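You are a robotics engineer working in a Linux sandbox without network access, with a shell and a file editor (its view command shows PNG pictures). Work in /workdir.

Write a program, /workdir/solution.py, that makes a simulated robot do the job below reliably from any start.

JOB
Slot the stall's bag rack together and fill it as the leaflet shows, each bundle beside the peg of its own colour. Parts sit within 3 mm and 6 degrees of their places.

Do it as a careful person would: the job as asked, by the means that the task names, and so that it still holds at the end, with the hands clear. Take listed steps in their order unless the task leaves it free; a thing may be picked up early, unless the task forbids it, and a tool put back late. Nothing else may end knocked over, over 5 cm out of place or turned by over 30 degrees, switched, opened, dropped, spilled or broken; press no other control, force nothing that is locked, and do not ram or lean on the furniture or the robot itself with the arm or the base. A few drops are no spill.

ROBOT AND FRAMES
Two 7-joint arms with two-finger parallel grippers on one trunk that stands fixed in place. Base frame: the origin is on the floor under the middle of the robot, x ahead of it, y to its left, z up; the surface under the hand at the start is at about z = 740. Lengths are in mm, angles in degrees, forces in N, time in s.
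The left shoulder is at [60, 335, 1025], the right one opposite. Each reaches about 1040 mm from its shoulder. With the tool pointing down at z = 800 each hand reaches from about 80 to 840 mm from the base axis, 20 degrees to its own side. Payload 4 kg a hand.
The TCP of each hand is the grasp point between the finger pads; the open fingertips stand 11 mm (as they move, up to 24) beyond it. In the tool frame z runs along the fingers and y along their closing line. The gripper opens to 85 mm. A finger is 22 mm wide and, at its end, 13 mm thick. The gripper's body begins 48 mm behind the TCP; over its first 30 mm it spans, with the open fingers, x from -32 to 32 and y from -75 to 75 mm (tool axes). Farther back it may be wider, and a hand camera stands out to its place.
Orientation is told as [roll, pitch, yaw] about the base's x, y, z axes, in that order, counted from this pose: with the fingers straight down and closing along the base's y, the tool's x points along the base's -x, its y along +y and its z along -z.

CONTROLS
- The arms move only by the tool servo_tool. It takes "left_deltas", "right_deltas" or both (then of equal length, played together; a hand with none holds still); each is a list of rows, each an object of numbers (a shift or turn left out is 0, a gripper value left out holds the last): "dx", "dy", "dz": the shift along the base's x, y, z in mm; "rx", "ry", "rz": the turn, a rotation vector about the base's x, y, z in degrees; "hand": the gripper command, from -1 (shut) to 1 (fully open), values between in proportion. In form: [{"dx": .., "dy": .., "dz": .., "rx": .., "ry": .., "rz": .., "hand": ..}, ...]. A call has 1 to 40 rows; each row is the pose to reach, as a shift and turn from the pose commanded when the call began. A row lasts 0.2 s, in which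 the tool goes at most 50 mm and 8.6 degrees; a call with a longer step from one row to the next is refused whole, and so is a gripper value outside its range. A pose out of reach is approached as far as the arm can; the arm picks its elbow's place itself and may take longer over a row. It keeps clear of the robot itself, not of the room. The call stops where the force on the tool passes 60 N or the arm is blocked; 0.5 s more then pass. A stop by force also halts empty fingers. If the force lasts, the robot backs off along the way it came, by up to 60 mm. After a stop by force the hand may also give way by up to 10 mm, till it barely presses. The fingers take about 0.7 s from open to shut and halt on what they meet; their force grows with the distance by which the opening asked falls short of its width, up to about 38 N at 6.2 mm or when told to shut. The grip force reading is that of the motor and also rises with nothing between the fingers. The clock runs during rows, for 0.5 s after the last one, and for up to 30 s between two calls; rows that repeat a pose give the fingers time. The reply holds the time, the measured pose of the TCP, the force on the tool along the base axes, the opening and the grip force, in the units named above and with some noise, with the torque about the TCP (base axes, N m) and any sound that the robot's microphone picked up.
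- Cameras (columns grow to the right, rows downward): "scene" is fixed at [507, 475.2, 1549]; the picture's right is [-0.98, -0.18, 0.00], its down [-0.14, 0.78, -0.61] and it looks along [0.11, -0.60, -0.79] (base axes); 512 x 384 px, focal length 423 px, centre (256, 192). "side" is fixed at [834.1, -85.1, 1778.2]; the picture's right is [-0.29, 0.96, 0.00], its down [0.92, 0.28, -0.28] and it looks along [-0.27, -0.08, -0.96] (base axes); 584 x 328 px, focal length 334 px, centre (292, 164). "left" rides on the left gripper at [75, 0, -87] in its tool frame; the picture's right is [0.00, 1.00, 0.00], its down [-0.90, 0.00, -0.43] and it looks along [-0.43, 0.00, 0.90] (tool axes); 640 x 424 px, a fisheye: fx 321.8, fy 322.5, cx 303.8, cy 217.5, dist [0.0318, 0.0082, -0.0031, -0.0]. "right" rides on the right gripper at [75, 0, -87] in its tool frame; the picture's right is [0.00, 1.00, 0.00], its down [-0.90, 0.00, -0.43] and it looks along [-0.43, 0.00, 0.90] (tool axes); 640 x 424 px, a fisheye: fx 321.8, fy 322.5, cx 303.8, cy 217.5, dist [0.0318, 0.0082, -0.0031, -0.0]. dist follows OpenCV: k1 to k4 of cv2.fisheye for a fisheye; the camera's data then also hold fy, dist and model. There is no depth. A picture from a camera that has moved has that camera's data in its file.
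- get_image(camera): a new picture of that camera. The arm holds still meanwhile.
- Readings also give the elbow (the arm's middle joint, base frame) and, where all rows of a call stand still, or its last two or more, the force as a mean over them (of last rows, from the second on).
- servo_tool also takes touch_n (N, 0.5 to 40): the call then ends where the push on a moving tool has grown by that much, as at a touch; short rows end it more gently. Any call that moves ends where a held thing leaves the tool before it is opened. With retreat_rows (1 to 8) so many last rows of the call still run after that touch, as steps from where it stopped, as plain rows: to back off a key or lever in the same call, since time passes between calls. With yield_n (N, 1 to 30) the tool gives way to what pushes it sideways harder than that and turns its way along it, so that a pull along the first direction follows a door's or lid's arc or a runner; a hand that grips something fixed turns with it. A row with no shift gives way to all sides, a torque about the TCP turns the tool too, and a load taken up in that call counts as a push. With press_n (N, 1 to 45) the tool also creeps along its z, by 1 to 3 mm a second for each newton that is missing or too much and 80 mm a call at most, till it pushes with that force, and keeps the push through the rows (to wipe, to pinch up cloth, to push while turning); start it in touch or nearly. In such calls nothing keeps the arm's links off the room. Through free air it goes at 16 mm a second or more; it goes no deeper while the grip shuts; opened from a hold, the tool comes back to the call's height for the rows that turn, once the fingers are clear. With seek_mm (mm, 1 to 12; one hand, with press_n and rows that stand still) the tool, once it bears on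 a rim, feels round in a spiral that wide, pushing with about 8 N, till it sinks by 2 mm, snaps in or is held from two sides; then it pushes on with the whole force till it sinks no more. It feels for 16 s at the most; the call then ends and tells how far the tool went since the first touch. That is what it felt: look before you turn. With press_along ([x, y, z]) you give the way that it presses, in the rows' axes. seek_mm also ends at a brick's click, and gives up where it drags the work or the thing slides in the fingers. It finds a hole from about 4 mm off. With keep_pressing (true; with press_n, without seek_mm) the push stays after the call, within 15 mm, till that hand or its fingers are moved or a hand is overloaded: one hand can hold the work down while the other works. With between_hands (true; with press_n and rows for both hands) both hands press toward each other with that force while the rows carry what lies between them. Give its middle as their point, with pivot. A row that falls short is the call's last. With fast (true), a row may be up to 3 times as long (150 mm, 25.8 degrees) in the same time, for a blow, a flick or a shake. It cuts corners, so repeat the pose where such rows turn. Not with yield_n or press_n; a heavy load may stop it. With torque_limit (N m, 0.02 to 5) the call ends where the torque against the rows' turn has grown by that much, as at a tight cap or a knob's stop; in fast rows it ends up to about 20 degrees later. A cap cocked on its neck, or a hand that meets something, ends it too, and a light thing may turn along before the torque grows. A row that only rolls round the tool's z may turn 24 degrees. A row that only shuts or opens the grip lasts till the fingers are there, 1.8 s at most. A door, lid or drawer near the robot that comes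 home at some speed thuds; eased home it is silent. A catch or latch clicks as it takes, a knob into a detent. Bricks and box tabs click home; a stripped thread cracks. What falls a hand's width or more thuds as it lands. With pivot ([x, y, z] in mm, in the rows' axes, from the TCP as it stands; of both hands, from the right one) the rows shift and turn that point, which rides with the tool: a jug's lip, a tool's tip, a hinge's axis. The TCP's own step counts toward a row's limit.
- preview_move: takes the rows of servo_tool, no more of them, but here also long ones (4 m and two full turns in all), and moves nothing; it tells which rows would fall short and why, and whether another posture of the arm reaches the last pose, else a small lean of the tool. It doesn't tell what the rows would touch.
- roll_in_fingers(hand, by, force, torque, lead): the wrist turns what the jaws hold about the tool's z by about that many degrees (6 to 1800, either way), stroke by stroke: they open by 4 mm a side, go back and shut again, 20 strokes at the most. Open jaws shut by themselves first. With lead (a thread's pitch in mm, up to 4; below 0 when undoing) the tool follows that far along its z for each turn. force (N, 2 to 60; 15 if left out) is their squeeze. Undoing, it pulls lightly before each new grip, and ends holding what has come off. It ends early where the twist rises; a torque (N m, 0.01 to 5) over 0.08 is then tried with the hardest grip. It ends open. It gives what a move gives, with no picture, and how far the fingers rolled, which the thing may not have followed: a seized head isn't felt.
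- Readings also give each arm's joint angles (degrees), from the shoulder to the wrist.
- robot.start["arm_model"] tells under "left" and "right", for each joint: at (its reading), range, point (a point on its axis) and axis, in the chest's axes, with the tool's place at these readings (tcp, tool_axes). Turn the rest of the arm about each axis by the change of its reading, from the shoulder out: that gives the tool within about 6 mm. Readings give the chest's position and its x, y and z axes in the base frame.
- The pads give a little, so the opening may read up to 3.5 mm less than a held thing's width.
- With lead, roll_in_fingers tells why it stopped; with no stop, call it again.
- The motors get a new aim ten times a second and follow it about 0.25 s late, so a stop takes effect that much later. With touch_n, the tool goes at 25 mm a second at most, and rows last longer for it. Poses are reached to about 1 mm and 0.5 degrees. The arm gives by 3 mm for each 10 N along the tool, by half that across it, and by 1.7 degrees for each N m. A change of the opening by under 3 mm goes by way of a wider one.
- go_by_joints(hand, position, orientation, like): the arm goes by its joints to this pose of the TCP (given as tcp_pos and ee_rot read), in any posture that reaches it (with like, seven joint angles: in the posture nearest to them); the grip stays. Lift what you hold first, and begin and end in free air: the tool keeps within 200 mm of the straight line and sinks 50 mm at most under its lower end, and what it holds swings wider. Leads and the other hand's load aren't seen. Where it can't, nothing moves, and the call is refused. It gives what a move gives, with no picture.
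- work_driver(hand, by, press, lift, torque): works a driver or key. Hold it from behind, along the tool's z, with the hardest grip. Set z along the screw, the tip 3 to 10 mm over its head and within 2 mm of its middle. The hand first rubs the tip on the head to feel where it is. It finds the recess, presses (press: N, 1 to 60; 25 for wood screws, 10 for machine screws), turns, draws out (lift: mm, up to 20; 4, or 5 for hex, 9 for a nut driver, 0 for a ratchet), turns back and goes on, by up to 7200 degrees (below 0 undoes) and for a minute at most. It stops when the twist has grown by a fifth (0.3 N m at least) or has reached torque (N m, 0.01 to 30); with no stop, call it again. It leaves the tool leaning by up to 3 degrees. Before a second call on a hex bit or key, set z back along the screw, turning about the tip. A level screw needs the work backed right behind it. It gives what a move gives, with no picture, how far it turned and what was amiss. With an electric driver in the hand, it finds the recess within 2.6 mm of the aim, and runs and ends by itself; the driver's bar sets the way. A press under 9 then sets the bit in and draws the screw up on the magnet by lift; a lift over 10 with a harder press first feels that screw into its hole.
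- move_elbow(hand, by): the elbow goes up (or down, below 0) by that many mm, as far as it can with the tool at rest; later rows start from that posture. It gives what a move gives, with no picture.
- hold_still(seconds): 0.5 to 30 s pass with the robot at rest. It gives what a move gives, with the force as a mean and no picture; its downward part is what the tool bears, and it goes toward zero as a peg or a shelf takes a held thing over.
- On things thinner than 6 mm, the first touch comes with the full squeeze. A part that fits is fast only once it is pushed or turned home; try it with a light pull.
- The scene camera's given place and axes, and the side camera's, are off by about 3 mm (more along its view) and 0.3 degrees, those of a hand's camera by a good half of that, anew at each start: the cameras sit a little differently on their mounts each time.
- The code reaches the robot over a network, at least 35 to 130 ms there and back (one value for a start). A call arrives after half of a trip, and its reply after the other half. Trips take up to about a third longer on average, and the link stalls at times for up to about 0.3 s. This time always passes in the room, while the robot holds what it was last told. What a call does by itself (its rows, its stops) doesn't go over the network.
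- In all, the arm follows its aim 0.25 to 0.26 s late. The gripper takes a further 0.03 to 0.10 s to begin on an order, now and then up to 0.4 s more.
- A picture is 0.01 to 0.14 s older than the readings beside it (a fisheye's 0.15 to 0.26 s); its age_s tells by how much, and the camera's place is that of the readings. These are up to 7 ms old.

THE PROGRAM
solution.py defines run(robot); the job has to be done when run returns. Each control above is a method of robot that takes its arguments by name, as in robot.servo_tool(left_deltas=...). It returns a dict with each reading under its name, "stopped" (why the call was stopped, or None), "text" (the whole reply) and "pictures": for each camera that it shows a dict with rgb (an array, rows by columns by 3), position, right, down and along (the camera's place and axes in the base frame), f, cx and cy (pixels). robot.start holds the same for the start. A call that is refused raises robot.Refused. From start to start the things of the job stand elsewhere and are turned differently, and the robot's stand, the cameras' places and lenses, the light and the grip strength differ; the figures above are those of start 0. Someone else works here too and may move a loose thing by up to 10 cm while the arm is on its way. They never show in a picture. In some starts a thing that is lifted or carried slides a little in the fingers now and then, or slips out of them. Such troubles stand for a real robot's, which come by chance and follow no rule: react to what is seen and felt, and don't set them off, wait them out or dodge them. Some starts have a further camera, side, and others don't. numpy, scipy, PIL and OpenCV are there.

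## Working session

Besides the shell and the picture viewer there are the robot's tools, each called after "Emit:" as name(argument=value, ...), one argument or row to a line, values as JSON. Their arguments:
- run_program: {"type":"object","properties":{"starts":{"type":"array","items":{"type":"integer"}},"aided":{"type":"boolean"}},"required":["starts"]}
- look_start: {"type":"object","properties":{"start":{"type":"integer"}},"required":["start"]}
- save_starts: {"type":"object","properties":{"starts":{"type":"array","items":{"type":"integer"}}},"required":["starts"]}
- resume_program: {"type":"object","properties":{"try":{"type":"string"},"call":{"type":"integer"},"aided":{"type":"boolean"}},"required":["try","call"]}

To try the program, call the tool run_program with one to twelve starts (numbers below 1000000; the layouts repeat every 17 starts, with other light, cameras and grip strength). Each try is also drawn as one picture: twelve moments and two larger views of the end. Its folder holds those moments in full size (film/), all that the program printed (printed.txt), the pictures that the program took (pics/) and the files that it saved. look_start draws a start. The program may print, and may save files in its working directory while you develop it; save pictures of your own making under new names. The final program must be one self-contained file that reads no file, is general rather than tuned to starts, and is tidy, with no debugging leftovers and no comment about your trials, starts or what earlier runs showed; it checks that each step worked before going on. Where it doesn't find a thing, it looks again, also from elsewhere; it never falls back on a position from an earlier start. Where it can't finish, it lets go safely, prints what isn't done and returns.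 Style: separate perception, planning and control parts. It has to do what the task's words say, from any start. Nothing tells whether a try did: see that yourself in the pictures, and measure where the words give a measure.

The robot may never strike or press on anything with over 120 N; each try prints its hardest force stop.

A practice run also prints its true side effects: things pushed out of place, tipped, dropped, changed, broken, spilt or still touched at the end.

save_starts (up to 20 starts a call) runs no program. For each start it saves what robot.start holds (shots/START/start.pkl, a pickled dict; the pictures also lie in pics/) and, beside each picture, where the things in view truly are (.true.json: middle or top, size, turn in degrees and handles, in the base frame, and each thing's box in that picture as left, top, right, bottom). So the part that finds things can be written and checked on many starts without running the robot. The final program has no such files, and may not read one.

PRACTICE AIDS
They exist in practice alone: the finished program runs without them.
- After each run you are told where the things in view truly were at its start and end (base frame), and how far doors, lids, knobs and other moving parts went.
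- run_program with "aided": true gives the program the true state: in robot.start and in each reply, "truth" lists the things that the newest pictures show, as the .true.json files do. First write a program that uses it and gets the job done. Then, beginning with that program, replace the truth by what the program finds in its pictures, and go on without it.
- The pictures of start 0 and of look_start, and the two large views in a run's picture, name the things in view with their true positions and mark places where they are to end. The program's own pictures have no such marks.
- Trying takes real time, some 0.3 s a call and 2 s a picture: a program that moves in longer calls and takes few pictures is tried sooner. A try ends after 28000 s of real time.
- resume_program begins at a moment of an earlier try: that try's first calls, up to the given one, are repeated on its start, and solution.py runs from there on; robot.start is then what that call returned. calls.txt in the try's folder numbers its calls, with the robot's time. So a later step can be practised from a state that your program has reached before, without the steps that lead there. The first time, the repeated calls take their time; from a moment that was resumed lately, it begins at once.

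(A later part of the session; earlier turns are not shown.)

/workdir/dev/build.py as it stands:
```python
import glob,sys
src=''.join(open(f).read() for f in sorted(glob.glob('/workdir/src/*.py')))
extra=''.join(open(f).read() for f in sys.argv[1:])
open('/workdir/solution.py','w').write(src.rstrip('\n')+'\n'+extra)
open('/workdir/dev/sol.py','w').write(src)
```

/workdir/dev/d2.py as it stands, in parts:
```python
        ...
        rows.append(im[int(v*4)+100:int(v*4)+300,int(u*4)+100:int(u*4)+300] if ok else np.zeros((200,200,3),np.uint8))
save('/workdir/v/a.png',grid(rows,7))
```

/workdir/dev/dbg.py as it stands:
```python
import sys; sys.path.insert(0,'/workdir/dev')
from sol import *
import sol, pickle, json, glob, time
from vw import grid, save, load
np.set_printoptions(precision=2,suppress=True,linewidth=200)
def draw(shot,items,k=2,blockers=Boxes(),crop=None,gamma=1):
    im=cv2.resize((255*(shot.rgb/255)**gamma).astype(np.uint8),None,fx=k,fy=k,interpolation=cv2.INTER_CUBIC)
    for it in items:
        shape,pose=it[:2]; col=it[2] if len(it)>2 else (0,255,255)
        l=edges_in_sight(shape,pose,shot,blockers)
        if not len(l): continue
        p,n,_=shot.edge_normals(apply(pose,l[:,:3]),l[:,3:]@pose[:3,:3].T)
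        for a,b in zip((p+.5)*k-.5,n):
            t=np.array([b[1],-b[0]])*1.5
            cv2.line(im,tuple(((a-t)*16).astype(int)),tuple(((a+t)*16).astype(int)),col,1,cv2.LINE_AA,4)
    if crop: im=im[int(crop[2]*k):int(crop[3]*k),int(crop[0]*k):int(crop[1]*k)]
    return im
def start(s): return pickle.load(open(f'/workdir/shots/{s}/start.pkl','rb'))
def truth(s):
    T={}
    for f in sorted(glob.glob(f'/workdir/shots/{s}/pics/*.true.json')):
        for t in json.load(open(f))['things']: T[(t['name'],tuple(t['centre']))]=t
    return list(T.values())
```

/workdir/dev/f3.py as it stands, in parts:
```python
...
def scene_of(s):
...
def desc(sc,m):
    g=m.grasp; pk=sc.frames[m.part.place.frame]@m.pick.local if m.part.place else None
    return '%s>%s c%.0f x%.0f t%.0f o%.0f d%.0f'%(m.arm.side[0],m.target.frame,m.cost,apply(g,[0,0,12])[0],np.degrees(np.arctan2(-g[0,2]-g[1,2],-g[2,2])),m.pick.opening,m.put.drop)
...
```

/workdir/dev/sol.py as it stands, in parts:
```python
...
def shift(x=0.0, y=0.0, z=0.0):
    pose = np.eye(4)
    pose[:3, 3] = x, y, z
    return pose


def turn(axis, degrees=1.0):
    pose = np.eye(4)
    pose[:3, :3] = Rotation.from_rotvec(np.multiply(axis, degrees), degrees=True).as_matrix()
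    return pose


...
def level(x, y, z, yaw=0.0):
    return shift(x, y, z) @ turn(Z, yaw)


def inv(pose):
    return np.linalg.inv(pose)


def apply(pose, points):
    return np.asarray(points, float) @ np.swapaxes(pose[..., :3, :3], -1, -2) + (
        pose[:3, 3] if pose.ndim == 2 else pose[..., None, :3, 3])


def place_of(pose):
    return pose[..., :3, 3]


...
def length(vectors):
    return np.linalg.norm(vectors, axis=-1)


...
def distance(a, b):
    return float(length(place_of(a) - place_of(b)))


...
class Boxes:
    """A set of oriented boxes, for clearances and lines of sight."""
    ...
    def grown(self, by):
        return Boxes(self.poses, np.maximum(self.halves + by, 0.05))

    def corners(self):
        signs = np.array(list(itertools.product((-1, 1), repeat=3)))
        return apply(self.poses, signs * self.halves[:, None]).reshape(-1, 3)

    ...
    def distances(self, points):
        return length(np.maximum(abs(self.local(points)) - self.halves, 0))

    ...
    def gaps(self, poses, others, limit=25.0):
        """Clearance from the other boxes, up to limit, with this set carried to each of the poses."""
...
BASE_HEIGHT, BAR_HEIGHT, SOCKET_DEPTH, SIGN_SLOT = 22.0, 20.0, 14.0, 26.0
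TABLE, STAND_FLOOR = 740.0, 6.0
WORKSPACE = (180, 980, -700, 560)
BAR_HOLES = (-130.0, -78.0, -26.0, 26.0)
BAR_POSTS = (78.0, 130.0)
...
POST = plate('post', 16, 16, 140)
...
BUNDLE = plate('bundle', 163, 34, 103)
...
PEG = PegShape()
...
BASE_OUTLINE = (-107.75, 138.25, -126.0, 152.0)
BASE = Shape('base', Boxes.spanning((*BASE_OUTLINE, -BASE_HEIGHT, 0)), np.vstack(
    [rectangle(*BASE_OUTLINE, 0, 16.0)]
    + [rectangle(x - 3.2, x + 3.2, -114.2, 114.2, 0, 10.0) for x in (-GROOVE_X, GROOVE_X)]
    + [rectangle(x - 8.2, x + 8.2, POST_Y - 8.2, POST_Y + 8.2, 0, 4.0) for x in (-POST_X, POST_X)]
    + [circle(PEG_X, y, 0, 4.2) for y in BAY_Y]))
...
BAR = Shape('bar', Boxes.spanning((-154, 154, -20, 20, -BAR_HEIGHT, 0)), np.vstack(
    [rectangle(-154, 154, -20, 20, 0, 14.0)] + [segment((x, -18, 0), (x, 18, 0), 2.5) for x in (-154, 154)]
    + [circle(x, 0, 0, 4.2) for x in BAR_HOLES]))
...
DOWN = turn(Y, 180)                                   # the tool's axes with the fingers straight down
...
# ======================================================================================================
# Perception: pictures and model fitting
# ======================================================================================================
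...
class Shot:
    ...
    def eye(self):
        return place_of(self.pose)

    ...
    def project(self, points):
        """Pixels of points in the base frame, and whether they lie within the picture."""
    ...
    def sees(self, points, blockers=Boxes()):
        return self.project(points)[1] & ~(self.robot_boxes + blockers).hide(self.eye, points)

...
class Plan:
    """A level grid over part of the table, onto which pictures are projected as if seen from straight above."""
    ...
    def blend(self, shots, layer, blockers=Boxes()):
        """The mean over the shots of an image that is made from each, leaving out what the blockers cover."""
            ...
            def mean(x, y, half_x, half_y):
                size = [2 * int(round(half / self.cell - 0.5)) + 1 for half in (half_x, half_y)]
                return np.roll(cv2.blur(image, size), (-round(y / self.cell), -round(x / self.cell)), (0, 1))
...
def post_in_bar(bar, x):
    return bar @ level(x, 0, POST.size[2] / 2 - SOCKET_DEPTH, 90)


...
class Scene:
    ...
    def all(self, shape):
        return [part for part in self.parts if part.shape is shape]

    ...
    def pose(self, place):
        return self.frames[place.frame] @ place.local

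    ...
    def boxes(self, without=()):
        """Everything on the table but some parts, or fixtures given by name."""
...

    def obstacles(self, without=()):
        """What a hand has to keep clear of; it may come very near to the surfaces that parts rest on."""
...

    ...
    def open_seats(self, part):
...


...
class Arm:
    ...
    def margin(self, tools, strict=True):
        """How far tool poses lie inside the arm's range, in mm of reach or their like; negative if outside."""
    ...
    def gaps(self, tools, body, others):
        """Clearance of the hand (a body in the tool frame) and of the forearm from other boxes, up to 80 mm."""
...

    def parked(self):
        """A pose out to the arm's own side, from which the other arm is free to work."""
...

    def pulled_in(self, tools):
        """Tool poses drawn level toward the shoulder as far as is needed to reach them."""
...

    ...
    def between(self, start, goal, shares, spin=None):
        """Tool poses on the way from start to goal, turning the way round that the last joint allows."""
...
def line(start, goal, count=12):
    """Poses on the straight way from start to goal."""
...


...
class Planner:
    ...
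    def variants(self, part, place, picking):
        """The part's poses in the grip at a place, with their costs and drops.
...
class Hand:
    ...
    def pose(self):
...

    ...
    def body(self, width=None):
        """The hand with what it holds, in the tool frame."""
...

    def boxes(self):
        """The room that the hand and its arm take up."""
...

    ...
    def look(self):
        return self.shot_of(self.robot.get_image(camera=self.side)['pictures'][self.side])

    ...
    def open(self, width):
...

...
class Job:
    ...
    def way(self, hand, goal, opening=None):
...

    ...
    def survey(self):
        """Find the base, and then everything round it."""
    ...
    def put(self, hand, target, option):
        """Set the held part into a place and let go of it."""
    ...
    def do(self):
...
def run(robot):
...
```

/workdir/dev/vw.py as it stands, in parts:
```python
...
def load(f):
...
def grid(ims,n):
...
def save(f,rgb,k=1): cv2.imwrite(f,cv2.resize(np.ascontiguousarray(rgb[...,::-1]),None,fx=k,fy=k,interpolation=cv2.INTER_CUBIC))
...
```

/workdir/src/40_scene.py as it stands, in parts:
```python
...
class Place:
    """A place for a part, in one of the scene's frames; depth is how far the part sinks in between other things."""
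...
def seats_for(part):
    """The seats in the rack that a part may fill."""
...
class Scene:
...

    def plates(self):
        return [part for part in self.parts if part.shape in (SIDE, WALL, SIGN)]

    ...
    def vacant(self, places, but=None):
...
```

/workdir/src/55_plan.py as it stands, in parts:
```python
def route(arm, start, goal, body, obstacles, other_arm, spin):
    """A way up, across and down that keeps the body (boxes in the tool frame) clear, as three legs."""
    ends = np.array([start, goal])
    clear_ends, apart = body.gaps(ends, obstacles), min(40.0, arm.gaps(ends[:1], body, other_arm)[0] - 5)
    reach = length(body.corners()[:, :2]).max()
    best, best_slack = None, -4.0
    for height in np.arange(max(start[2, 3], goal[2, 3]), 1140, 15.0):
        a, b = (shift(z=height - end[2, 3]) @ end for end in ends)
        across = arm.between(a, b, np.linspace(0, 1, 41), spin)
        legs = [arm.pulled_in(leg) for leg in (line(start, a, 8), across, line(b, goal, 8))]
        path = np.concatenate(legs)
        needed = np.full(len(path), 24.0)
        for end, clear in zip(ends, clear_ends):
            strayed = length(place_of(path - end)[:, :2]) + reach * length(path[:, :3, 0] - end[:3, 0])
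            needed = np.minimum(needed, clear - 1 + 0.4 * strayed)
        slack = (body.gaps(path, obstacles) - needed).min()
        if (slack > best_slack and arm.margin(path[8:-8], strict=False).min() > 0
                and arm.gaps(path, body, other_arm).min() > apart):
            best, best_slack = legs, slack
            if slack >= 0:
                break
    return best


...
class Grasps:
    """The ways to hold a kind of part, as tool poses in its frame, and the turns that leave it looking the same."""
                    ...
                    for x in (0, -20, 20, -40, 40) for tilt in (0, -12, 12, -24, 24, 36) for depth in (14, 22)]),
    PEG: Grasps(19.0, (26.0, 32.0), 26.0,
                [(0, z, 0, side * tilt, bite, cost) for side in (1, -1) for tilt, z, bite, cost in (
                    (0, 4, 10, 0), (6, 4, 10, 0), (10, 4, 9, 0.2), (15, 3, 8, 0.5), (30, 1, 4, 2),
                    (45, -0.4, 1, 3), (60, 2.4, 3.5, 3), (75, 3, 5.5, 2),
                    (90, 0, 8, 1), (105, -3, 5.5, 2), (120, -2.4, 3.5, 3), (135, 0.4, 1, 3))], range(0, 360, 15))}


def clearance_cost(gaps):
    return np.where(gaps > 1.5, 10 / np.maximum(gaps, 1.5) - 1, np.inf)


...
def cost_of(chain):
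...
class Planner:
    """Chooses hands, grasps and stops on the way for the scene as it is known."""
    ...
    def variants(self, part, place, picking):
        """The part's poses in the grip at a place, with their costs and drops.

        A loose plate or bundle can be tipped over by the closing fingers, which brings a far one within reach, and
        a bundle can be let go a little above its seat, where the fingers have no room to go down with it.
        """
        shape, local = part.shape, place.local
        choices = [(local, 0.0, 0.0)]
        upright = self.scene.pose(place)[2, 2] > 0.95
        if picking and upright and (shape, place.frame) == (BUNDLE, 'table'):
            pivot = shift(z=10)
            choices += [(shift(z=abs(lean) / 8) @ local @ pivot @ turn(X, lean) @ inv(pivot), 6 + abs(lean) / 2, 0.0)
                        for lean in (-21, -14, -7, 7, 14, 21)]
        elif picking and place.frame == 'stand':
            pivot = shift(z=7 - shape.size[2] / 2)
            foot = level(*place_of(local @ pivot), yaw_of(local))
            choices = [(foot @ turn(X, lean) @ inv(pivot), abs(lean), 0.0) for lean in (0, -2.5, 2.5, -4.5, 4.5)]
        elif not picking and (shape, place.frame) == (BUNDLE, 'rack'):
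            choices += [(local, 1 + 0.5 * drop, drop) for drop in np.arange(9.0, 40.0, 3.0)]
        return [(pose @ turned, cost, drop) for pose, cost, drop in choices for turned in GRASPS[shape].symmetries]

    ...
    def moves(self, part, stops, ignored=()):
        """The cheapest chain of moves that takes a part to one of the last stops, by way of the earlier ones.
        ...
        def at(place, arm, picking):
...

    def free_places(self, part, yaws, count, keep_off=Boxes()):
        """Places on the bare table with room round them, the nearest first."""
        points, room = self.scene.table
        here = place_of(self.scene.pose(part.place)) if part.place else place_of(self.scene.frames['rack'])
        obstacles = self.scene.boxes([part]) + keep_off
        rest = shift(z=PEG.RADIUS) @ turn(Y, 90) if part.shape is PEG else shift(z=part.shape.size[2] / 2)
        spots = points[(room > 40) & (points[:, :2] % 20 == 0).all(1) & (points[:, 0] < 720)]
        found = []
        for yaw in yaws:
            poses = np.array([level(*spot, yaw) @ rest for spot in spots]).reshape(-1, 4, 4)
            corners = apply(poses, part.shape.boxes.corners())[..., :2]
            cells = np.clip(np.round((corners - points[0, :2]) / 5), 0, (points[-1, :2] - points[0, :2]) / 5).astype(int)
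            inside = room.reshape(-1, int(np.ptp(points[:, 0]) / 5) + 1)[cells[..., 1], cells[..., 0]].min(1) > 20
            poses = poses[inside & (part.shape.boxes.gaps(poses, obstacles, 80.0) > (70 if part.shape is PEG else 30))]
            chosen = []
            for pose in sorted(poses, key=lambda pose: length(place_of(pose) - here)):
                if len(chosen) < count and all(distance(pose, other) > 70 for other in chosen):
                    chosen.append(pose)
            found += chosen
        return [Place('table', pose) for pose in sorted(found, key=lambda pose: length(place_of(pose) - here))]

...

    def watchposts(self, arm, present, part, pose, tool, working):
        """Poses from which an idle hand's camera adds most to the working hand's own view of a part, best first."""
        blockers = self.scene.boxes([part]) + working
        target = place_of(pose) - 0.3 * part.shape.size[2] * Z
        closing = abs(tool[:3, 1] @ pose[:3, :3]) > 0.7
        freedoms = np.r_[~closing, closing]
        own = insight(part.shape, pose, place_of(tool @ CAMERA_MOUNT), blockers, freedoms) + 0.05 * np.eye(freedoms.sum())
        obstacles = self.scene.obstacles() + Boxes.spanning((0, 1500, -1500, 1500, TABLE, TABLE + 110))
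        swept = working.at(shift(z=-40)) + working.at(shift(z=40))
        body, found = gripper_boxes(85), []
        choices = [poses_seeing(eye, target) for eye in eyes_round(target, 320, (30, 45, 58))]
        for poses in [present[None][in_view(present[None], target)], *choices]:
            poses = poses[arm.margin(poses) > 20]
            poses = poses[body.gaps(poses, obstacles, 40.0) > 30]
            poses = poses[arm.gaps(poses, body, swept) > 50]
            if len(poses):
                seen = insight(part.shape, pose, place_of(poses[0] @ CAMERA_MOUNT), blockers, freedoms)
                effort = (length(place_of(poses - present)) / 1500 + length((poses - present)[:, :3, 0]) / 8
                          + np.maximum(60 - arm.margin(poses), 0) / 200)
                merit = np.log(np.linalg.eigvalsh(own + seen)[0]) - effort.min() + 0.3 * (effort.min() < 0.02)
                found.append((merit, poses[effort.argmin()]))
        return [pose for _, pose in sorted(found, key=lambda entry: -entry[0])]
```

```bash
cd /workdir; cat runs/008_start0/dbg.txt; cat > dev/rp.py <<'E'
from dbg import *
def loadlog(run):
    f=sorted(glob.glob(f'/workdir/runs/{run}*/log.pkl'))[-1] if not run.startswith('/') else run
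    log=pickle.load(open(f,'rb'))
    for _,_,rep in log:
        for p in (rep.get('pictures') or {}).values(): p['rgb']=cv2.imdecode(p['rgb'],1)
    return log
class End(Exception): pass
class Replay:
    class Refused(Exception): pass
    def __init__(s,log,stop=None,strict=True): s.log=log; s.start=log[0][2]; s.i=0; s.stop=stop or len(log)-1; s.strict=strict
    def __getattr__(s,name):
        def call(**kw):
            if s.i>=s.stop: raise End
            s.i+=1; n,k,rep=s.log[s.i]
            if n!=name or set(k)!=set(kw) or (name=='get_image' and k!=kw): raise End(f'diverged at {s.i}: {n} {list(k)} vs {name} {list(kw)}')
            return rep
        return call
def replay(run,stop=None,quiet=True):
    """job state just before call stop+1"""
    import builtins
    r=Replay(loadlog(run),stop); job=Job(r)
    sol.print=(lambda *a,**k:None) if quiet else (lambda *a,**k:builtins.print('[%d]'%r.i,*a))
    try: job.do()
    except End as e:
        if e.args: print(e)
    except Setback as e: print('Setback',e)
    sol.print=builtins.print
    return job,r
E
cd dev; cat > g2.py <<'E'
from rp import *
job,r=replay('008_start0')
h=job.left; print(h.pose,h.spin,job.right.pose,job.right.spin)
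part=h.part; seat=sorted(job.scene.open_seats(part))[0]
print(h.arm.gaps(h.pose[None],h.body(),job.right.boxes()), job.way(job.right,job.right.arm.parked()) is None)
for t in job.planner.variants(part,seat,False):
    goal=shift(z=32)@job.scene.frames['rack']@t[0]@inv(h.grip); print(goal[:3,3],h.arm.margin(goal),h.arm.gaps(goal[None],h.body(),job.right.boxes()))
a=job.right; g=a.arm.parked(); P=a.arm.between(a.pose,g,np.linspace(0,1,11),a.spin); print(a.arm.margin(P,False),a.arm.gaps(P,a.body(),h.boxes()),a.body().gaps(P,job.scene.obstacles()))
E
python3 g2.py
```

```text
[1]    servo left [-2.   1.1  0.2 -0.  -0.3 -0.1] [-0.6  0.4 -0.6] 
[3]    servo left [ 1.7 -2.2 -0.1 -0.1  0.5  0. ] [-0.4 -0.4  0.6] 
[15]    servo right [-0.5  2.  -0.5  0.3  0.2 -0. ] [ 0.1 -0.1  0. ] 
[19]    servo right [-0.   0.2 -2.3 -0.3 -0.4 -0. ] [ 0.6 -0.5 -0.6] 
[21]    servo right [ 2.1  1.4  2.5  0.3  0.2 -0.1] [0.4 0.3 1.3] 
[22] missing [] ['table', 'rack', 'leaflet', 'bar', 'stand']
[22] MOVE side right rack 3 drop 0.0 t 46.0
[26]    confirm side (0.98, 133, array([-2.4, -0.3,  0. ,  0.9,  0. ,  0.1]))
[28]    servo right [-0.1 -0.4 -2.1 -0.2 -0.   0.2] [0.  0.4 0.7] 
[31]    servo right [-0.7  0.1  2.   0.1  0.   0. ] [-0.5 -0.5 -0.7] 
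[34]    register [(0.92, 103, array([-0.7, -0.2,  0.9,  0.2,  0.1, -0.1])), (0.94, 127, array([-1.2,  0.6, -0.1, -0. ,  0. , -0.3]))]
[34]    in hand side (0.66, 194, array([ 1.7,  0.2, -1.7,  0.1,  0.2,  0.1]))
[34]    error [-2.8 -1.   4.3 -0.  -0.2 -0.1]
[37]    register [(0.96, 109, array([-0.9,  1. ,  0.5,  0.2,  0.1,  0. ])), (0.94, 127, array([-0.4,  0.7, -0.1,  0. , -0. , -0.2]))]
[37]    in hand side (0.68, 193, array([-0.2,  0.2,  0.2,  0.1,  0.1,  0.1]))
[37]    error [ 0.2 -0.7  0.2 -0.1 -0.3 -0.2]
[39]    servo right [-0.9  0.3 -3.7  0.  -0.1  0.1] [-0.1 -1.9  4.9] 
[39]    short 0.8 [ 0.7 -0.8  0.8]
[40]    pressed 0.7 [ 1.  -0.9  0.7]
[42]    servo right [ 2.8 -1.5 11.5  0.   0.  -0. ] [ 0.3 -0.5  1.1] 
[44]    register [(0.91, 108, array([-0.1,  0. , -0.3,  0.2,  0. ,  0. ])), (0.91, 79, array([ 0.4, -0.2, -0.2, -0. ,  0. , -0.2]))]
[44]    verify 0.66 235 [-0.4  0.2 -0.2  1.  -0.1  0.1]
[44] MOVE side left rack 0 drop 0.0 t 109.2
[45]    servo left [-1.8  0.4  1.1  0.1  0.1 -0.1] [ 0.  -0.7  1. ] 
[46]    confirm side (0.86, 125, array([-0. , -0.4,  0. , -0.6, -0.1, -0.2]))
[47]    servo left [ 1.7 -0.2 -1.3  0.1  0.   0.1] [-0.3 -0.2  0.1] 
[50] Not done: no clear way for the left hand
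[50] real 138 cpu 30 calls 51
Setback no clear way for the left hand
[[ -0.     1.     0.01 700.8 ]
 [  1.     0.     0.   148.3 ]
 [  0.     0.01  -1.   835.3 ]
 [  0.     0.     0.     1.  ]] 94.8 [[   0.94   -0.     -0.34  598.1 ]
 [   0.     -1.      0.   -209.9 ]
 [  -0.34   -0.     -0.94  848.2 ]
 [   0.      0.      0.      1.  ]] 2.6
[80.] True
[544.58 -33.82 845.09] 4.005530002367834 [36.92]
[592.58 -33.81 845.09] 74.35864517907191 [26.21]
[ 65.98  80.24  91.6  100.7  107.89 113.36 117.27 119.72 120.82 120.66 119.33] [80. 80. 80. 80. 80. 80. 80. 80. 80. 80. 80.] [ 6.96 25.   25.   25.   25.   25.   25.   25.   25.   25.   25.  ]
```

```bash
cd /workdir/dev; cat > g3.py <<'E'
from rp import *
log=loadlog(sys.argv[1]); a,b=int(sys.argv[2]),int(sys.argv[3]); t=0
for i in range(a,b+1):
    n,k,rep=log[i]; side='left' if 'left_deltas' in k else 'right'
    rows=k.get(side+'_deltas',[])
    print(i,rep.get('t'),n,k.get('camera',side),len(rows),{x:y for x,y in k.items() if 'deltas' not in x and x!='camera'},rows and list(np.round(list(rows[-1].values()),1).tolist()),rep.get(side+'_tcp_pos',''),(rep['stopped'] or '')[:100])
if len(sys.argv)>4: print(log[int(sys.argv[4])][2]['text'])
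E
python3 g3.py 008_start0 22 50 42; cat > g2.py <<'E'
from rp import *
job,r=replay('008_start0')
a=job.right; goal=a.arm.parked(); start=a.pose; arm=a.arm
height=1030;A, B = (shift(z=height - end[2, 3]) @ end for end in (start,goal))
across = arm.between(A,B, np.linspace(0, 1, 41), a.spin)
legs = [arm.pulled_in(leg) for leg in (line(start, A, 8), across, line(B, goal, 8))]
path = np.concatenate(legs); print(arm.margin(path,False).round(), a.body().gaps(path,job.scene.obstacles()).round())
E
python3 g2.py
```

```text
22 None get_image right 0 {} []  
23 68.8 servo_tool left 16 {} [-148.7, 301.2, 40.2, 0.0, 0.2, -69.9] [429.5, 460.8, 1029.6] 
24 73.4 servo_tool right 20 {} [120.6, 348.2, 0.0, 6.8, 17.8, -134.1, -0.3] [619.2, -20.4, 987.2] 
25 76.7 servo_tool right 14 {} [40.4, 117.7, -104.2, 4.8, 13.1, -43.1, -0.3] [659.4, 98.0, 882.2] 
26 None get_image right 0 {} []  
27 78.2 servo_tool right 3 {} [1.0, -3.1, -3.0, 0.1, 1.2, 0.1] [659.9, 94.8, 879.2] 
28 82.1 servo_tool right 17 {'touch_n': 6.0} [0.5, 0.1, -67.9, -0.2, 0.2, 0.1] [660.9, 94.2, 813.3] 
29 83.5 servo_tool right 2 {} [0.0, 0.0, 0.0, 0.0, 0.0, 0.0, -1.0] [660.9, 94.2, 813.4] 
30 85.6 servo_tool right 8 {'touch_n': 20.0} [0.0, 0.0, 24.0, 0.0, -0.0, -0.0] [661.0, 94.8, 838.2] 
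31 91.1 servo_tool right 24 {} [-65.0, -307.2, 6.2, 0.9, -0.9, 90.1] [594.6, -212.5, 842.7] 
32 95.8 servo_tool left 20 {} [119.1, -496.1, -97.6, -38.4, 13.9, 19.2, 1.0] [548.6, -34.1, 932.4] 
33 None get_image right 0 {} []  
34 None get_image left 0 {} []  
35 97.5 servo_tool right 3 {} [2.8, 0.9, 4.2, 0.0, 0.2, -0.1] [598.4, -211.2, 846.2] 
36 None get_image right 0 {} []  
37 None get_image left 0 {} []  
38 99.3 servo_tool right 3 {} [-0.1, 0.6, 0.1, 0.1, 0.3, -0.2] [598.6, -211.1, 846.9] 
39 102.9 servo_tool right 15 {'touch_n': 8.0} [-0.0, 0.0, -35.6, -0.0, -0.0, 0.0] [599.0, -211.4, 815.1] 
40 104.0 servo_tool right 3 {'press_n': 18.0, 'press_along': [0, 0, -1]} [0.0, 0.0, 0.0, -0.0, 0.0, -0.0] [599.3, -211.5, 815.0] 
41 106.0 servo_tool right 2 {} [0.0, 0.0, 0.0, 0.0, -0.0, -0.0, -0.6] [599.4, -211.5, 815.1] 
42 109.2 servo_tool right 13 {'touch_n': 15.0} [-0.0, 0.0, 45.0, 0.0, -0.0, -0.0] [598.1, -210.0, 848.3] 
43 None get_image right 0 {} []  
44 None get_image left 0 {} []  
45 113.5 servo_tool left 16 {} [151.4, 183.1, -49.5, 40.5, 10.9, 48.1, -0.3] [700.4, 147.1, 881.9] 
46 None get_image left 0 {} []  
47 114.8 servo_tool left 3 {} [-0.2, 1.8, -3.0, -0.0, -0.7, -0.4] [700.0, 150.6, 880.2] 
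48 118.8 servo_tool left 17 {'touch_n': 6.0} [0.2, -1.7, -68.4, -0.0, -0.1, 0.1] [700.0, 148.8, 811.9] 
49 120.2 servo_tool left 2 {} [0.0, 0.0, 0.0, -0.0, -0.0, -0.0, -1.0] [700.0, 148.8, 812.0] 
50 122.3 servo_tool left 8 {'touch_n': 20.0} [0.0, 0.0, 24.0, -0.0, -0.0, -0.0] [700.8, 148.3, 835.3] 
t: 109.2
left_tcp_pos: [548.6, -34.2, 932.5]
left_ee_rot: [28.9, -29.9, -148.0]
left_wrist_force: [0.0, -0.2, -0.4]
left_mean force: [0.11, -0.2, -0.18]
left_ft_torque: [-0.01, 0.02, -0.04]
left_width: 85.1
left_grip_force: 0.2
left_joint angles: [17.4, 42.3, -0.2, 79.9, -47.1, 61.5, -32.5]
left_elbow: [332.7, 251.1, 1334.7]
right_tcp_pos: [598.1, -210.0, 848.3]
right_ee_rot: [-0.2, -20.1, -180.0]
right_wrist_force: [0.3, -0.5, 1.1]
right_mean force: [0.53, -0.22, 0.22]
right_ft_torque: [0.0, -0.01, -0.01]
right_width: 15.8
right_grip_force: 0.1
right_joint angles: [21.1, 60.1, 29.5, 51.7, -25.7, 93.6, 2.6]
right_elbow: [404.9, -203.5, 1234.0]
right joints allow a turn about the tool's z of: [190.0, -190.0]
chest position: [0.7, 0.8, 1024.9]
chest axes: [[1.0, 0.0, 0.0], [0.0, 1.0, 0.0], [0.0, 0.0, 1.0]]
Setback no clear way for the left hand
[ 66.  56.  46.  34.  22.   9.  -6. -23. -23. -15.  -8.  -1.   5.  10.  15.  20.  25.  29.  34.  38.  42.  45.  49.  53.  56.  60.  63.  66.  69.  72.  75.  78.  81.  84.  87.  89.  92.  95.  97.
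 100. 102. 104. 107. 109. 111. 113. 115. 117. 119. 119. 119. 119. 119. 119. 119. 119. 119.] [ 7. 25. 25. 25. 25. 25. 25. 25. 25. 25. 25. 25. 25. 25. 25. 25. 25. 25. 25. 25. 25. 25. 25. 25. 25. 25. 25. 25. 25. 25. 25. 25. 25. 25. 25. 25. 25. 25. 25. 25. 25. 25. 25. 25. 25. 25. 25. 25. 25.
 25. 25. 25. 25. 25. 25. 25. 25.]
```

```bash
cd /workdir/dev; cat > g2.py <<'E'
from rp import *
log=loadlog('008_start0')
for i in (38,39,40,41,42,45):
    r=log[i][2]; print(i,r['right_tcp_pos'],r['right_wrist_force'],r.get('right_mean force'),r['right_width'],r['right_joint angles'],[l for l in r['text'].split('\n') if ':' not in l[:28] or 'went' in l or 'sound' in l])
print([row['dz'] for row in log[42][1]['right_deltas']])
print(log[40][2]['text'][-400:])
E
python3 g2.py
```

```text
38 [598.6, -211.1, 846.9] [1.1, -0.3, -0.8] [0.19, 0.11, -0.16] 5.9 [21.2, 60.1, 29.3, 52.0, -25.4, 93.1, 2.5] ["right joints allow a turn about the tool's z of: [190.0, -190.0]"]
39 [599.0, -211.4, 815.1] [-0.1, -1.9, 4.9] [-1.47, -2.29, 5.13] 5.9 [21.5, 62.5, 29.8, 53.5, -26.8, 89.9, 3.5] ["right joints allow a turn about the tool's z of: [190.0, -200.0]"]
40 [599.3, -211.5, 815.0] [-6.7, -2.0, 17.2] [-4.6, -1.73, 14.45] 5.9 [21.3, 62.6, 29.7, 53.3, -26.8, 90.0, 3.5] ["right joints allow a turn about the tool's z of: [190.0, -200.0]"]
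41 [599.4, -211.5, 815.1] [-0.4, -1.1, 0.4] [0.09, 0.14, -0.14] 15.8 [21.3, 62.5, 29.6, 53.4, -26.7, 90.0, 3.5] ["right joints allow a turn about the tool's z of: [190.0, -200.0]"]
42 [598.1, -210.0, 848.3] [0.3, -0.5, 1.1] [0.53, -0.22, 0.22] 15.8 [21.1, 60.1, 29.5, 51.7, -25.7, 93.6, 2.6] ["right joints allow a turn about the tool's z of: [190.0, -190.0]"]
45 [598.1, -210.0, 848.1] [-0.7, -0.8, 0.4] [-0.19, -0.04, 0.2] 15.8 [21.1, 60.1, 29.4, 51.7, -25.7, 93.6, 2.6] ["left joints allow a turn about the tool's z of: [290.0, -90.0]"]
[2.5, 6.944, 11.389, 15.833, 20.278, 24.722, 29.167, 33.611, 38.056, 42.5, 45.0, 45.0, 45.0]
0, 17.2]
right_mean force: [-4.6, -1.73, 14.45]
right_ft_torque: [-0.1, 0.03, 0.0]
right_width: 5.9
right_grip_force: 36.8
right_joint angles: [21.3, 62.6, 29.7, 53.3, -26.8, 90.0, 3.5]
right_elbow: [411.2, -198.3, 1215.2]
right joints allow a turn about the tool's z of: [190.0, -200.0]
chest position: [0.3, 0.9, 1024.9]
chest axes: [[1.0, 0.0, 0.0005], [0.0, 1.0, -0.0001], [-0.0005, 0.0001, 1.0]]
```

```bash
cd /workdir; python3 - <<'E'
p='src/55_plan.py'; s=open(p).read()
s=s.replace('''    for height in np.arange(max(start[2, 3], goal[2, 3]), 1140, 15.0):
        a, b = (shift(z=height - end[2, 3]) @ end for end in ends)
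''','''    for height in np.arange(min(start[2, 3], goal[2, 3]), 1140, 15.0):
        a, b = (shift(z=max(height - end[2, 3], 0)) @ end for end in ends)
''')
s=s.replace('''                [(0, z, 0, side * tilt, bite, cost) for side in (1, -1) for tilt, z, bite, cost in (
                    (0, 4, 10, 0), (6, 4, 10, 0),''','''                [(-4.5 * side, 4, 0, side * tilt, 10, 0.7) for side in (1, -1) for tilt in (0, -5)]
                + [(0, z, 0, side * tilt, bite, cost) for side in (1, -1) for tilt, z, bite, cost in (
                    (0, 4, 10, 0), (6, 4, 10, 0),''')
open(p,'w').write(s)
E
python3 dev/build.py; cd dev; cat > g4.py <<'E'
from f3 import *
ims=[]
for s,cols in ((1,['orange']),(4,['purple']),(10,['red','purple']),(11,['red']),(14,['red']),(16,['purple']),(7,['purple'])):
    first,fixed,shots,log=survey(s); sc,arms=scene_of(s)
    for c in cols:
        peg=[p for p in sc.all(PEG) if p.colour==c][0]; P=sc.pose(peg.place); pt=place_of(P)
        def vis(sh):
            pts=pt+np.random.RandomState(0).randn(40,3)*6+[0,0,8]
            return sh.sees(pts,sc.boxes([peg])).mean()-length(sh.eye-pt)/2000
        best=sorted(shots[4:],key=vis)[-1]
        for sh in [best]:
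            u,v=sh.project(pt)[0]; u=np.clip(u,75,565); v=np.clip(v,75,349)
            im=draw(sh,[(PEG,P)],k=2.5,crop=(u-74,u+74,v-74,v+74),gamma=.7)[:368,:368].copy()
            cv2.putText(im,f'{s} {c}',(5,20),0,.7,(255,255,0),2); ims.append(im)
        d=lambda b:round(b.distances(pt[None]).min()-9.5,1)
        print(s,c,pt,'axis',P[:3,2],'bar',d(BAR.boxes.at(sc.frames['bar'])),'base',d(BASE.boxes.at(sc.frames['rack'])),'posts',[d(POST.boxes.at(sc.pose(q.place))) for q in sc.all(POST)],'bundles',[d(BUNDLE.boxes.at(sc.pose(q.place))) for q in sc.all(BUNDLE)])
save('/workdir/v/a.png',grid(ims,4))
E
python3 g4.py | sed 's/np.float64//g'
```

```text
1 orange [ 503.61 -165.11  749.5 ] axis [ 0.58 -0.81  0.  ] bar 14.9 base 90.5 posts [(154.6), (205.1)] bundles [(48.4), (264.1), (6.5), (133.8)]
4 purple [ 623.43 -262.1   749.5 ] axis [0.02 1.   0.  ] bar 61.8 base 141.6 posts [(84.0), (116.0)] bundles [(62.2), (221.8), (151.4), (10.4)]
10 red [ 532.24 -252.12  753.1 ] axis [-0.23  0.69 -0.69] bar 52.2 base 133.3 posts [(99.6), (142.1)] bundles [(4.8), (102.5), (100.1), (10.3)]
10 purple [ 549.14 -122.54  749.5 ] axis [-0.02  1.   -0.  ] bar 18.4 base 3.5 posts [(65.2), (112.5)] bundles [(115.3), (167.8), (173.3), (132.8)]
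11 red [ 461.05 -221.92  749.5 ] axis [-0.01  1.    0.  ] bar 19.0 base 0.9 posts [(99.7), (149.2)] bundles [(131.1), (207.9), (149.1), (144.6)]
14 red [ 472.5  -277.8   748.38] axis [ 0.34 -0.92  0.2 ] bar 26.5 base 106.3 posts [(95.1), (143.0)] bundles [(35.1), (223.0), (64.1), (52.1)]
16 purple [ 461.18 -258.78  754.23] axis [ 0.03 -0.78  0.62] bar 8.0 base 88.7 posts [(50.5), (98.7)] bundles [(38.9), (176.3), (115.3), (6.1)]
7 purple [ 505.77 -271.3   749.5 ] axis [ 0.18 -0.98 -0.  ] bar 22.6 base 96.2 posts [(63.8), (108.1)] bundles [(25.0), (157.4), (90.2), (37.8)]
```

View /workdir/v/a.png

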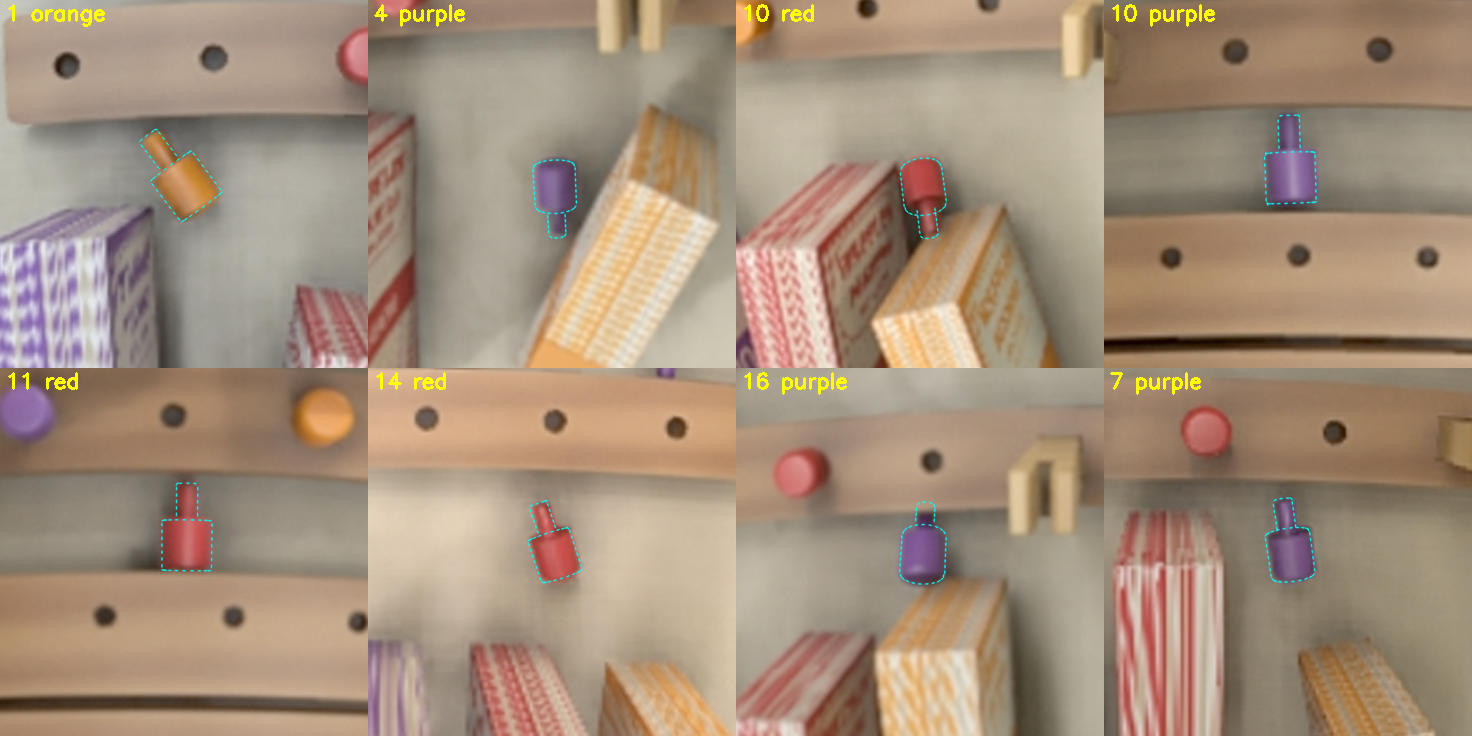

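```bash
cd /workdir/dev; cat > g5.py <<'E'
from f3 import *
ims=[]
for s in map(int,sys.argv[1:]):
    first,fixed,shots,log=survey(s); sc,arms=scene_of(s)
    plan=Plan(WORKSPACE,TABLE,2.5)
    im=np.dstack([plan.blend(first+fixed+shots,lambda sh:np.ascontiguousarray(sh.rgb[...,k]),sc.boxes()) for k in range(3)]).clip(0,255).astype(np.uint8)
    pts,room=sc.table; R=cv2.resize(room.reshape(-1,160).astype(np.float32),im.shape[1::-1])
    im=im.copy()
    for lv,col in ((1,(255,0,0)),(20,(0,255,0))):
        cs,_=cv2.findContours(np.uint8(R>lv),cv2.RETR_LIST,cv2.CHAIN_APPROX_NONE); cv2.drawContours(im,cs,-1,col,1)
    for b in sc.boxes().corners().reshape(-1,8,3):
        cv2.polylines(im,[cv2.convexHull(np.int32((b[:,:2]-(180,-700))/2.5))],True,(0,255,255),1)
    im=np.ascontiguousarray(np.rot90(im)[:,::-1]); cv2.putText(im,str(s),(5,20),0,.7,(255,255,0),2); ims.append(im)
save('/workdir/v/a.png',grid(ims,3))
E
python3 g5.py 1 4 10 14 16 7
```

```text
(no output)
```

View /workdir/v/a.png

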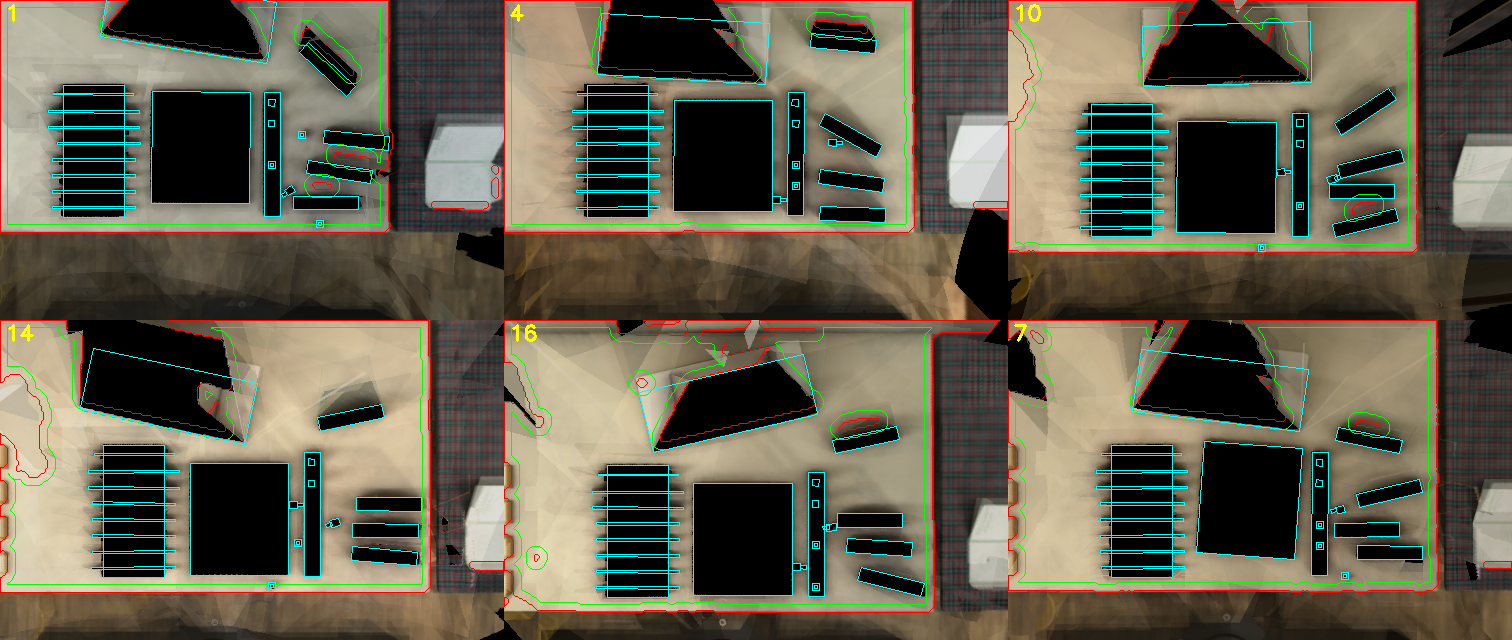

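```bash
cd /workdir; python3 - <<'E'
p='src/55_plan.py'; s=open(p).read()
a=s.index('    PEG: Grasps('); b=s.index('def clearance_cost')
s=s[:a]+'''    PEG: Grasps(19.0, (26.0, 32.0), 26.0,
                [(side * x, z, 0, side * tilt, bite, cost) for side in (1, -1) for x, z, tilt, bite, cost in (
                    (0, 4, 0, 10, 0), (0, 4, 6, 10, 0), (0, 4, 10, 9, 0.2), (0, 3, 15, 8, 0.5), (4.5, 4, 0, 10, 0.7),
                    (4.5, 4, 5, 10, 0.7), (0, 1, 30, 4, 2), (0, -0.4, 45, 1, 3), (0, 2.4, 60, 3.5, 3), (0, 3, 75, 5.5, 2),
                    (0, 0, 90, 8, 1), (0, 5, 90, 8, 2), (0, -5, 90, 8, 2), (0, -3, 105, 5.5, 2), (0, -2.4, 120, 3.5, 3),
                    (0, 0.4, 135, 1, 3))], range(0, 360, 15))}


'''+s[b:]
a=s.index('    def free_places'); b=s.index('    def watchposts')
s=s[:a]+'''    def free_places(self, part, yaws):
        """For each arm and yaw, the two nearest places on the bare table that have room round them."""
        scene = self.scene
        points, room = scene.table
        here = place_of(scene.pose(part.place) if part.place else scene.frames['rack'])
        obstacles = scene.boxes([part])
        if part.shape is BUNDLE:
            busy = [PEG.boxes.at(scene.pose(peg.place)) for peg in scene.all(PEG) if peg.place]
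            busy += [scene.FIXTURES[name].boxes.at(scene.frames[name]) for name in ('rack', 'stand')]
            obstacles += sum(busy, Boxes()).grown(65)
        rest = shift(z=PEG.RADIUS) @ turn(Y, 90) if part.shape is PEG else shift(z=part.shape.size[2] / 2)
        spots = points[(room > 30) & (points[:, :2] % 10 == 0).all(1)]
        spots = spots[np.argsort(length(spots - here))]
        found = []
        for yaw, arm in itertools.product(yaws, self.arms):
            poses = np.tile(level(0, 0, 0, yaw) @ rest, (len(spots), 1, 1))
            poses[:, :3, 3] += spots
            above = np.tile(turn(Z, 180) @ DOWN, (len(spots), 1, 1))
            above[:, :3, 3] = spots + 140 * Z
            poses = poses[arm.margin(above) > 0]
            corners = apply(poses, part.shape.boxes.corners())[..., :2]
            cells = np.clip(np.round((corners - points[0, :2]) / 5), 0, (points[-1, :2] - points[0, :2]) / 5).astype(int)
            poses = poses[room.reshape(-1, int(np.ptp(points[:, 0]) / 5) + 1)[cells[..., 1], cells[..., 0]].min(1) > 12]
            poses = poses[part.shape.boxes.gaps(poses, obstacles, 80.0) > (70 if part.shape is PEG else 28)]
            for _ in range(2):
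                found += [Place('table', pose) for pose in poses[:1]]
                poses = poses[(length(place_of(poses)[:, None] - place_of(poses[:1])) > 70).all(1)]
        return found

    def stops_for(self, part):
        """Where a part can be set down to be gripped anew, as lists in the order in which it would pass them."""
        scene = self.scene
        bare = not any(other.seat or scene.on_rack(other) for other in scene.parts if other is not part)
        if part.shape is PEG:
            on_base = [Place('rack', level(0, y, PEG.RADIUS, yaw) @ turn(Y, 90))
                       for yaw in range(0, 360, 90) for y in (-50, 30)]
            return [on_base if bare else self.free_places(part, range(0, 360, 90)),
                    scene.vacant([Place('bar', shift(x, 0, PEG.HALF), SOCKET_DEPTH) for x in BAR_HOLES])]
        if part.shape is BUNDLE:
            on_base = [Place('rack', level(0, y, BUNDLE.size[2] / 2)) for y in (-50, 0)]
            return [on_base if bare else [], self.free_places(part, (0, 90))]
        if part.shape is POST:
            return [scene.vacant([Place('bar', post_in_bar(np.eye(4), x), SOCKET_DEPTH) for x in BAR_POSTS])]
        height = STAND_FLOOR + part.shape.size[2] / 2
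        return [scene.vacant([Place('stand', shift(0, y, height), SOCKET_DEPTH) for y in scene.slots])]

    def chain(self, part, stops):
        """The moves that bring a part to one of the last stops, led by any that clear bundles out of its way."""
        best = self.moves(part, stops)
        if cost_of(best) < 40 * len(best or ()):
            return best
        here = place_of(self.scene.pose(part.place))
        loose = [other for other in self.scene.all(BUNDLE) if other is not part and other.place and not other.seat
                 and BUNDLE.boxes.at(self.scene.pose(other.place)).distances(here[None]).min() < 110]
        aside = {other: self.moves(other, self.stops_for(other)) for other in loose}
        for count in (1, 2, 3):
            for blockers in itertools.combinations([other for other in loose if aside[other]], count):
                if rest := self.moves(part, stops, blockers):
                    best = min(best, [move for other in blockers for move in aside[other]] + rest, key=cost_of)
        return best

    def to_seat(self, part):
        """A chain of moves into the rack; of like seats the farthest is filled first, so as not to hide the others."""
        seats = sorted(self.scene.open_seats(part), key=lambda seat: -round(self.scene.pose(seat)[0, 3] / 30))
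        return self.chain(part, [*self.stops_for(part), seats[:1]])

    def next_move(self):
        """What to do next, by the leaflet's order; None if there is no way on.

        Stray things are first taken off the rack, and fallen pegs are stood in the bar while the bare base still
        leaves room to turn them.
        """
        scene = self.scene
        todo = [part for part in scene.due() if part.place]
        strays = [part for part in scene.parts if not part.seat and part not in todo and scene.on_rack(part)]
        fallen = [peg for peg in scene.all(PEG) if peg.place and scene.pose(peg.place)[2, 2] < 0.9
                  and not any(part.seat for part in scene.parts)]
        for parts in (strays, fallen):
            if chain := min((self.chain(part, self.stops_for(part)) for part in parts), key=cost_of, default=None):
                return chain[0]
        for parts in [[part for part in todo if scene.on_rack(part)], *([part] for part in todo if part.shape is BUNDLE), todo]:
            if chain := min(map(self.to_seat, parts), key=cost_of, default=None):
                return chain[0]
        return None

'''+s[b:]
s=s.replace("elif not picking and (shape, place.frame) == (BUNDLE, 'rack'):","elif not picking and shape is BUNDLE and place.depth:")
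open(p,'w').write(s)
p='src/40_scene.py'; s=open(p).read()
s=s.replace('''    def plates(self):''','''    def due(self):
        """The parts that the leaflet's present step still asks for."""
        waiting = [part for part in self.parts if not part.seat]
        return [part for part in waiting if part.shape is waiting[0].shape]

    def on_rack(self, part):
        x, y, _ = apply(inv(self.frames['rack']), place_of(self.pose(part.place))) if part.place else (np.inf,) * 3
        return BASE_OUTLINE[0] < x < BASE_OUTLINE[1] and BASE_OUTLINE[2] < y < BASE_OUTLINE[3]

    def plates(self):''')
open(p,'w').write(s)
E
python3 dev/build.py; cd dev; cat > f4.py <<'E'
from f3 import *
if __name__=='__main__':
  for s in map(int,sys.argv[1:]):
    sc,arms=scene_of(s); pl=Planner(sc,arms); t0=time.time(); out=[]; n=0
    nm=lambda m:(m.part.colour[0]+m.part.shape.name[0] if m.part.shape in (PEG,BUNDLE) else m.part.shape.name)+':'+desc(sc,m)
    while sc.due() and n<40:
        m=pl.next_move(); n+=1
        if m is None:
            p=sc.due()[0]; out.append('NONE '+str(p)); p.place=p.seat=sc.open_seats(p)[0]; continue
        final=any(distance(sc.pose(seat), sc.pose(m.target)) < 1 for seat in seats_for(m.part))
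        if not final or m.cost>(24 if m.part.shape is BUNDLE else 12): out.append(nm(m)+(str(place_of(m.target.local)[:2].round()) if m.target.frame=='table' else ''))
        m.part.place=Place(m.target.frame,m.put.local,m.target.depth)
        if final: m.part.seat=m.part.place
    print('==',s,'n',n,'t',round(time.time()-t0),' | '.join(out))
E
python3 f4.py 0 1 2 3 4 5 6 7 8 > /tmp/a.txt 2>&1 & python3 f4.py 9 10 11 12 13 14 15 16 > /tmp/b.txt 2>&1; wait; cat /tmp/a.txt /tmp/b.txt
```

```text
== 0 n 18 t 10 
== 1 n 21 t 7 rb:r>table c1 x1 t12 o54 d0[ 760. -380.] | pb:l>table c6 x-42 t-24 o54 d0[490. 520.] | op:r>bar c18 x-7 t-60 o26 d0 | rb:r>rack c27 x41 t12 o68 d33
== 2 n 18 t 9 
== 3 n 18 t 9 gp:r>rack c14 x4 t-0 o26 d0 | gb:r>rack c25 x-0 t-0 o68 d21
== 4 n 24 t 11 gp:r>rack c10 x-4 t-90 o32 d0 | gp:r>bar c14 x-8 t-45 o32 d0 | rb:r>table c0 x-0 t-0 o68 d0[ 730. -410.] | ob:l>table c27 x22 t24 o68 d0[720. 470.] | pp:r>rack c9 x-4 t-90 o32 d0 | pp:r>bar c14 x-8 t-45 o32 d0 | gb:r>rack c33 x-20 t-0 o68 d21
== 5 n 18 t 9 
== 6 n 21 t 8 pp:r>rack c10 x4 t90 o32 d0 | pp:r>bar c14 x-8 t-45 o32 d0 | side:r>rack c15 x-24 t-40 o30 d0 | sign:l>stand c7 x-20 t20 o30 d0
== 7 n 21 t 17 rb:r>table c2 x-0 t-0 o46 d0[ 700. -480.] | pp:r>rack c9 x-4 t-90 o32 d0 | pp:r>bar c14 x-7 t-60 o32 d0 | NONE red peg
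== 8 n 18 t 9 rp:r>rack c15 x4 t-0 o26 d0
== 9 n 18 t 9 gb:r>rack c29 x-0 t-0 o68 d21
== 10 n 24 t 16 pp:r>rack c10 x-4 t-90 o32 d0 | pp:l>bar c15 x8 t45 o32 d0 | rb:r>rack c1 x-0 t-0 o46 d0 | rb:l>table c0 x-0 t-0 o68 d0[520. 470.] | rp:r>rack c8 x6 t105 o32 d0 | rp:l>bar c16 x7 t60 o32 d0
== 11 n 20 t 10 rp:r>rack c11 x4 t90 o32 d0 | rp:r>bar c16 x-7 t-60 o32 d0
== 12 n 22 t 8 pp:r>rack c10 x4 t90 o32 d0 | pp:l>bar c17 x8 t45 o32 d0 | rp:r>rack c11 x-6 t-105 o32 d0 | rp:l>bar c19 x7 t60 o32 d0
== 13 n 20 t 16 ob:r>table c1 x-0 t-0 o46 d0[ 580. -360.] | pp:r>bar c8 x1 t15 o32 d0
== 14 n 24 t 14 pp:r>rack c10 x-4 t-90 o32 d0 | pp:l>bar c16 x8 t45 o32 d0 | rb:r>table c1 x-0 t-0 o46 d0[ 650. -450.] | pb:r>table c0 x-0 t-0 o54 d0[ 390. -430.] | rp:r>rack c14 x-6 t-75 o26 d0 | rp:l>bar c16 x8 t45 o32 d0
== 15 n 19 t 7 sign:l>stand c6 x-20 t-0 o30 d0 | rb:r>rack c27 x-41 t-12 o54 d33 | gb:r>rack c30 x2 t24 o68 d24
== 16 n 23 t 11 rb:r>table c0 x-0 t-0 o54 d0[ 610. -480.] | ob:r>table c0 x-0 t-0 o68 d0[ 500. -410.] | pp:r>bar c8 x-4 t-30 o32 d0 | op:r>rack c13 x4 t90 o32 d0 | op:l>bar c16 x8 t45 o32 d0
```

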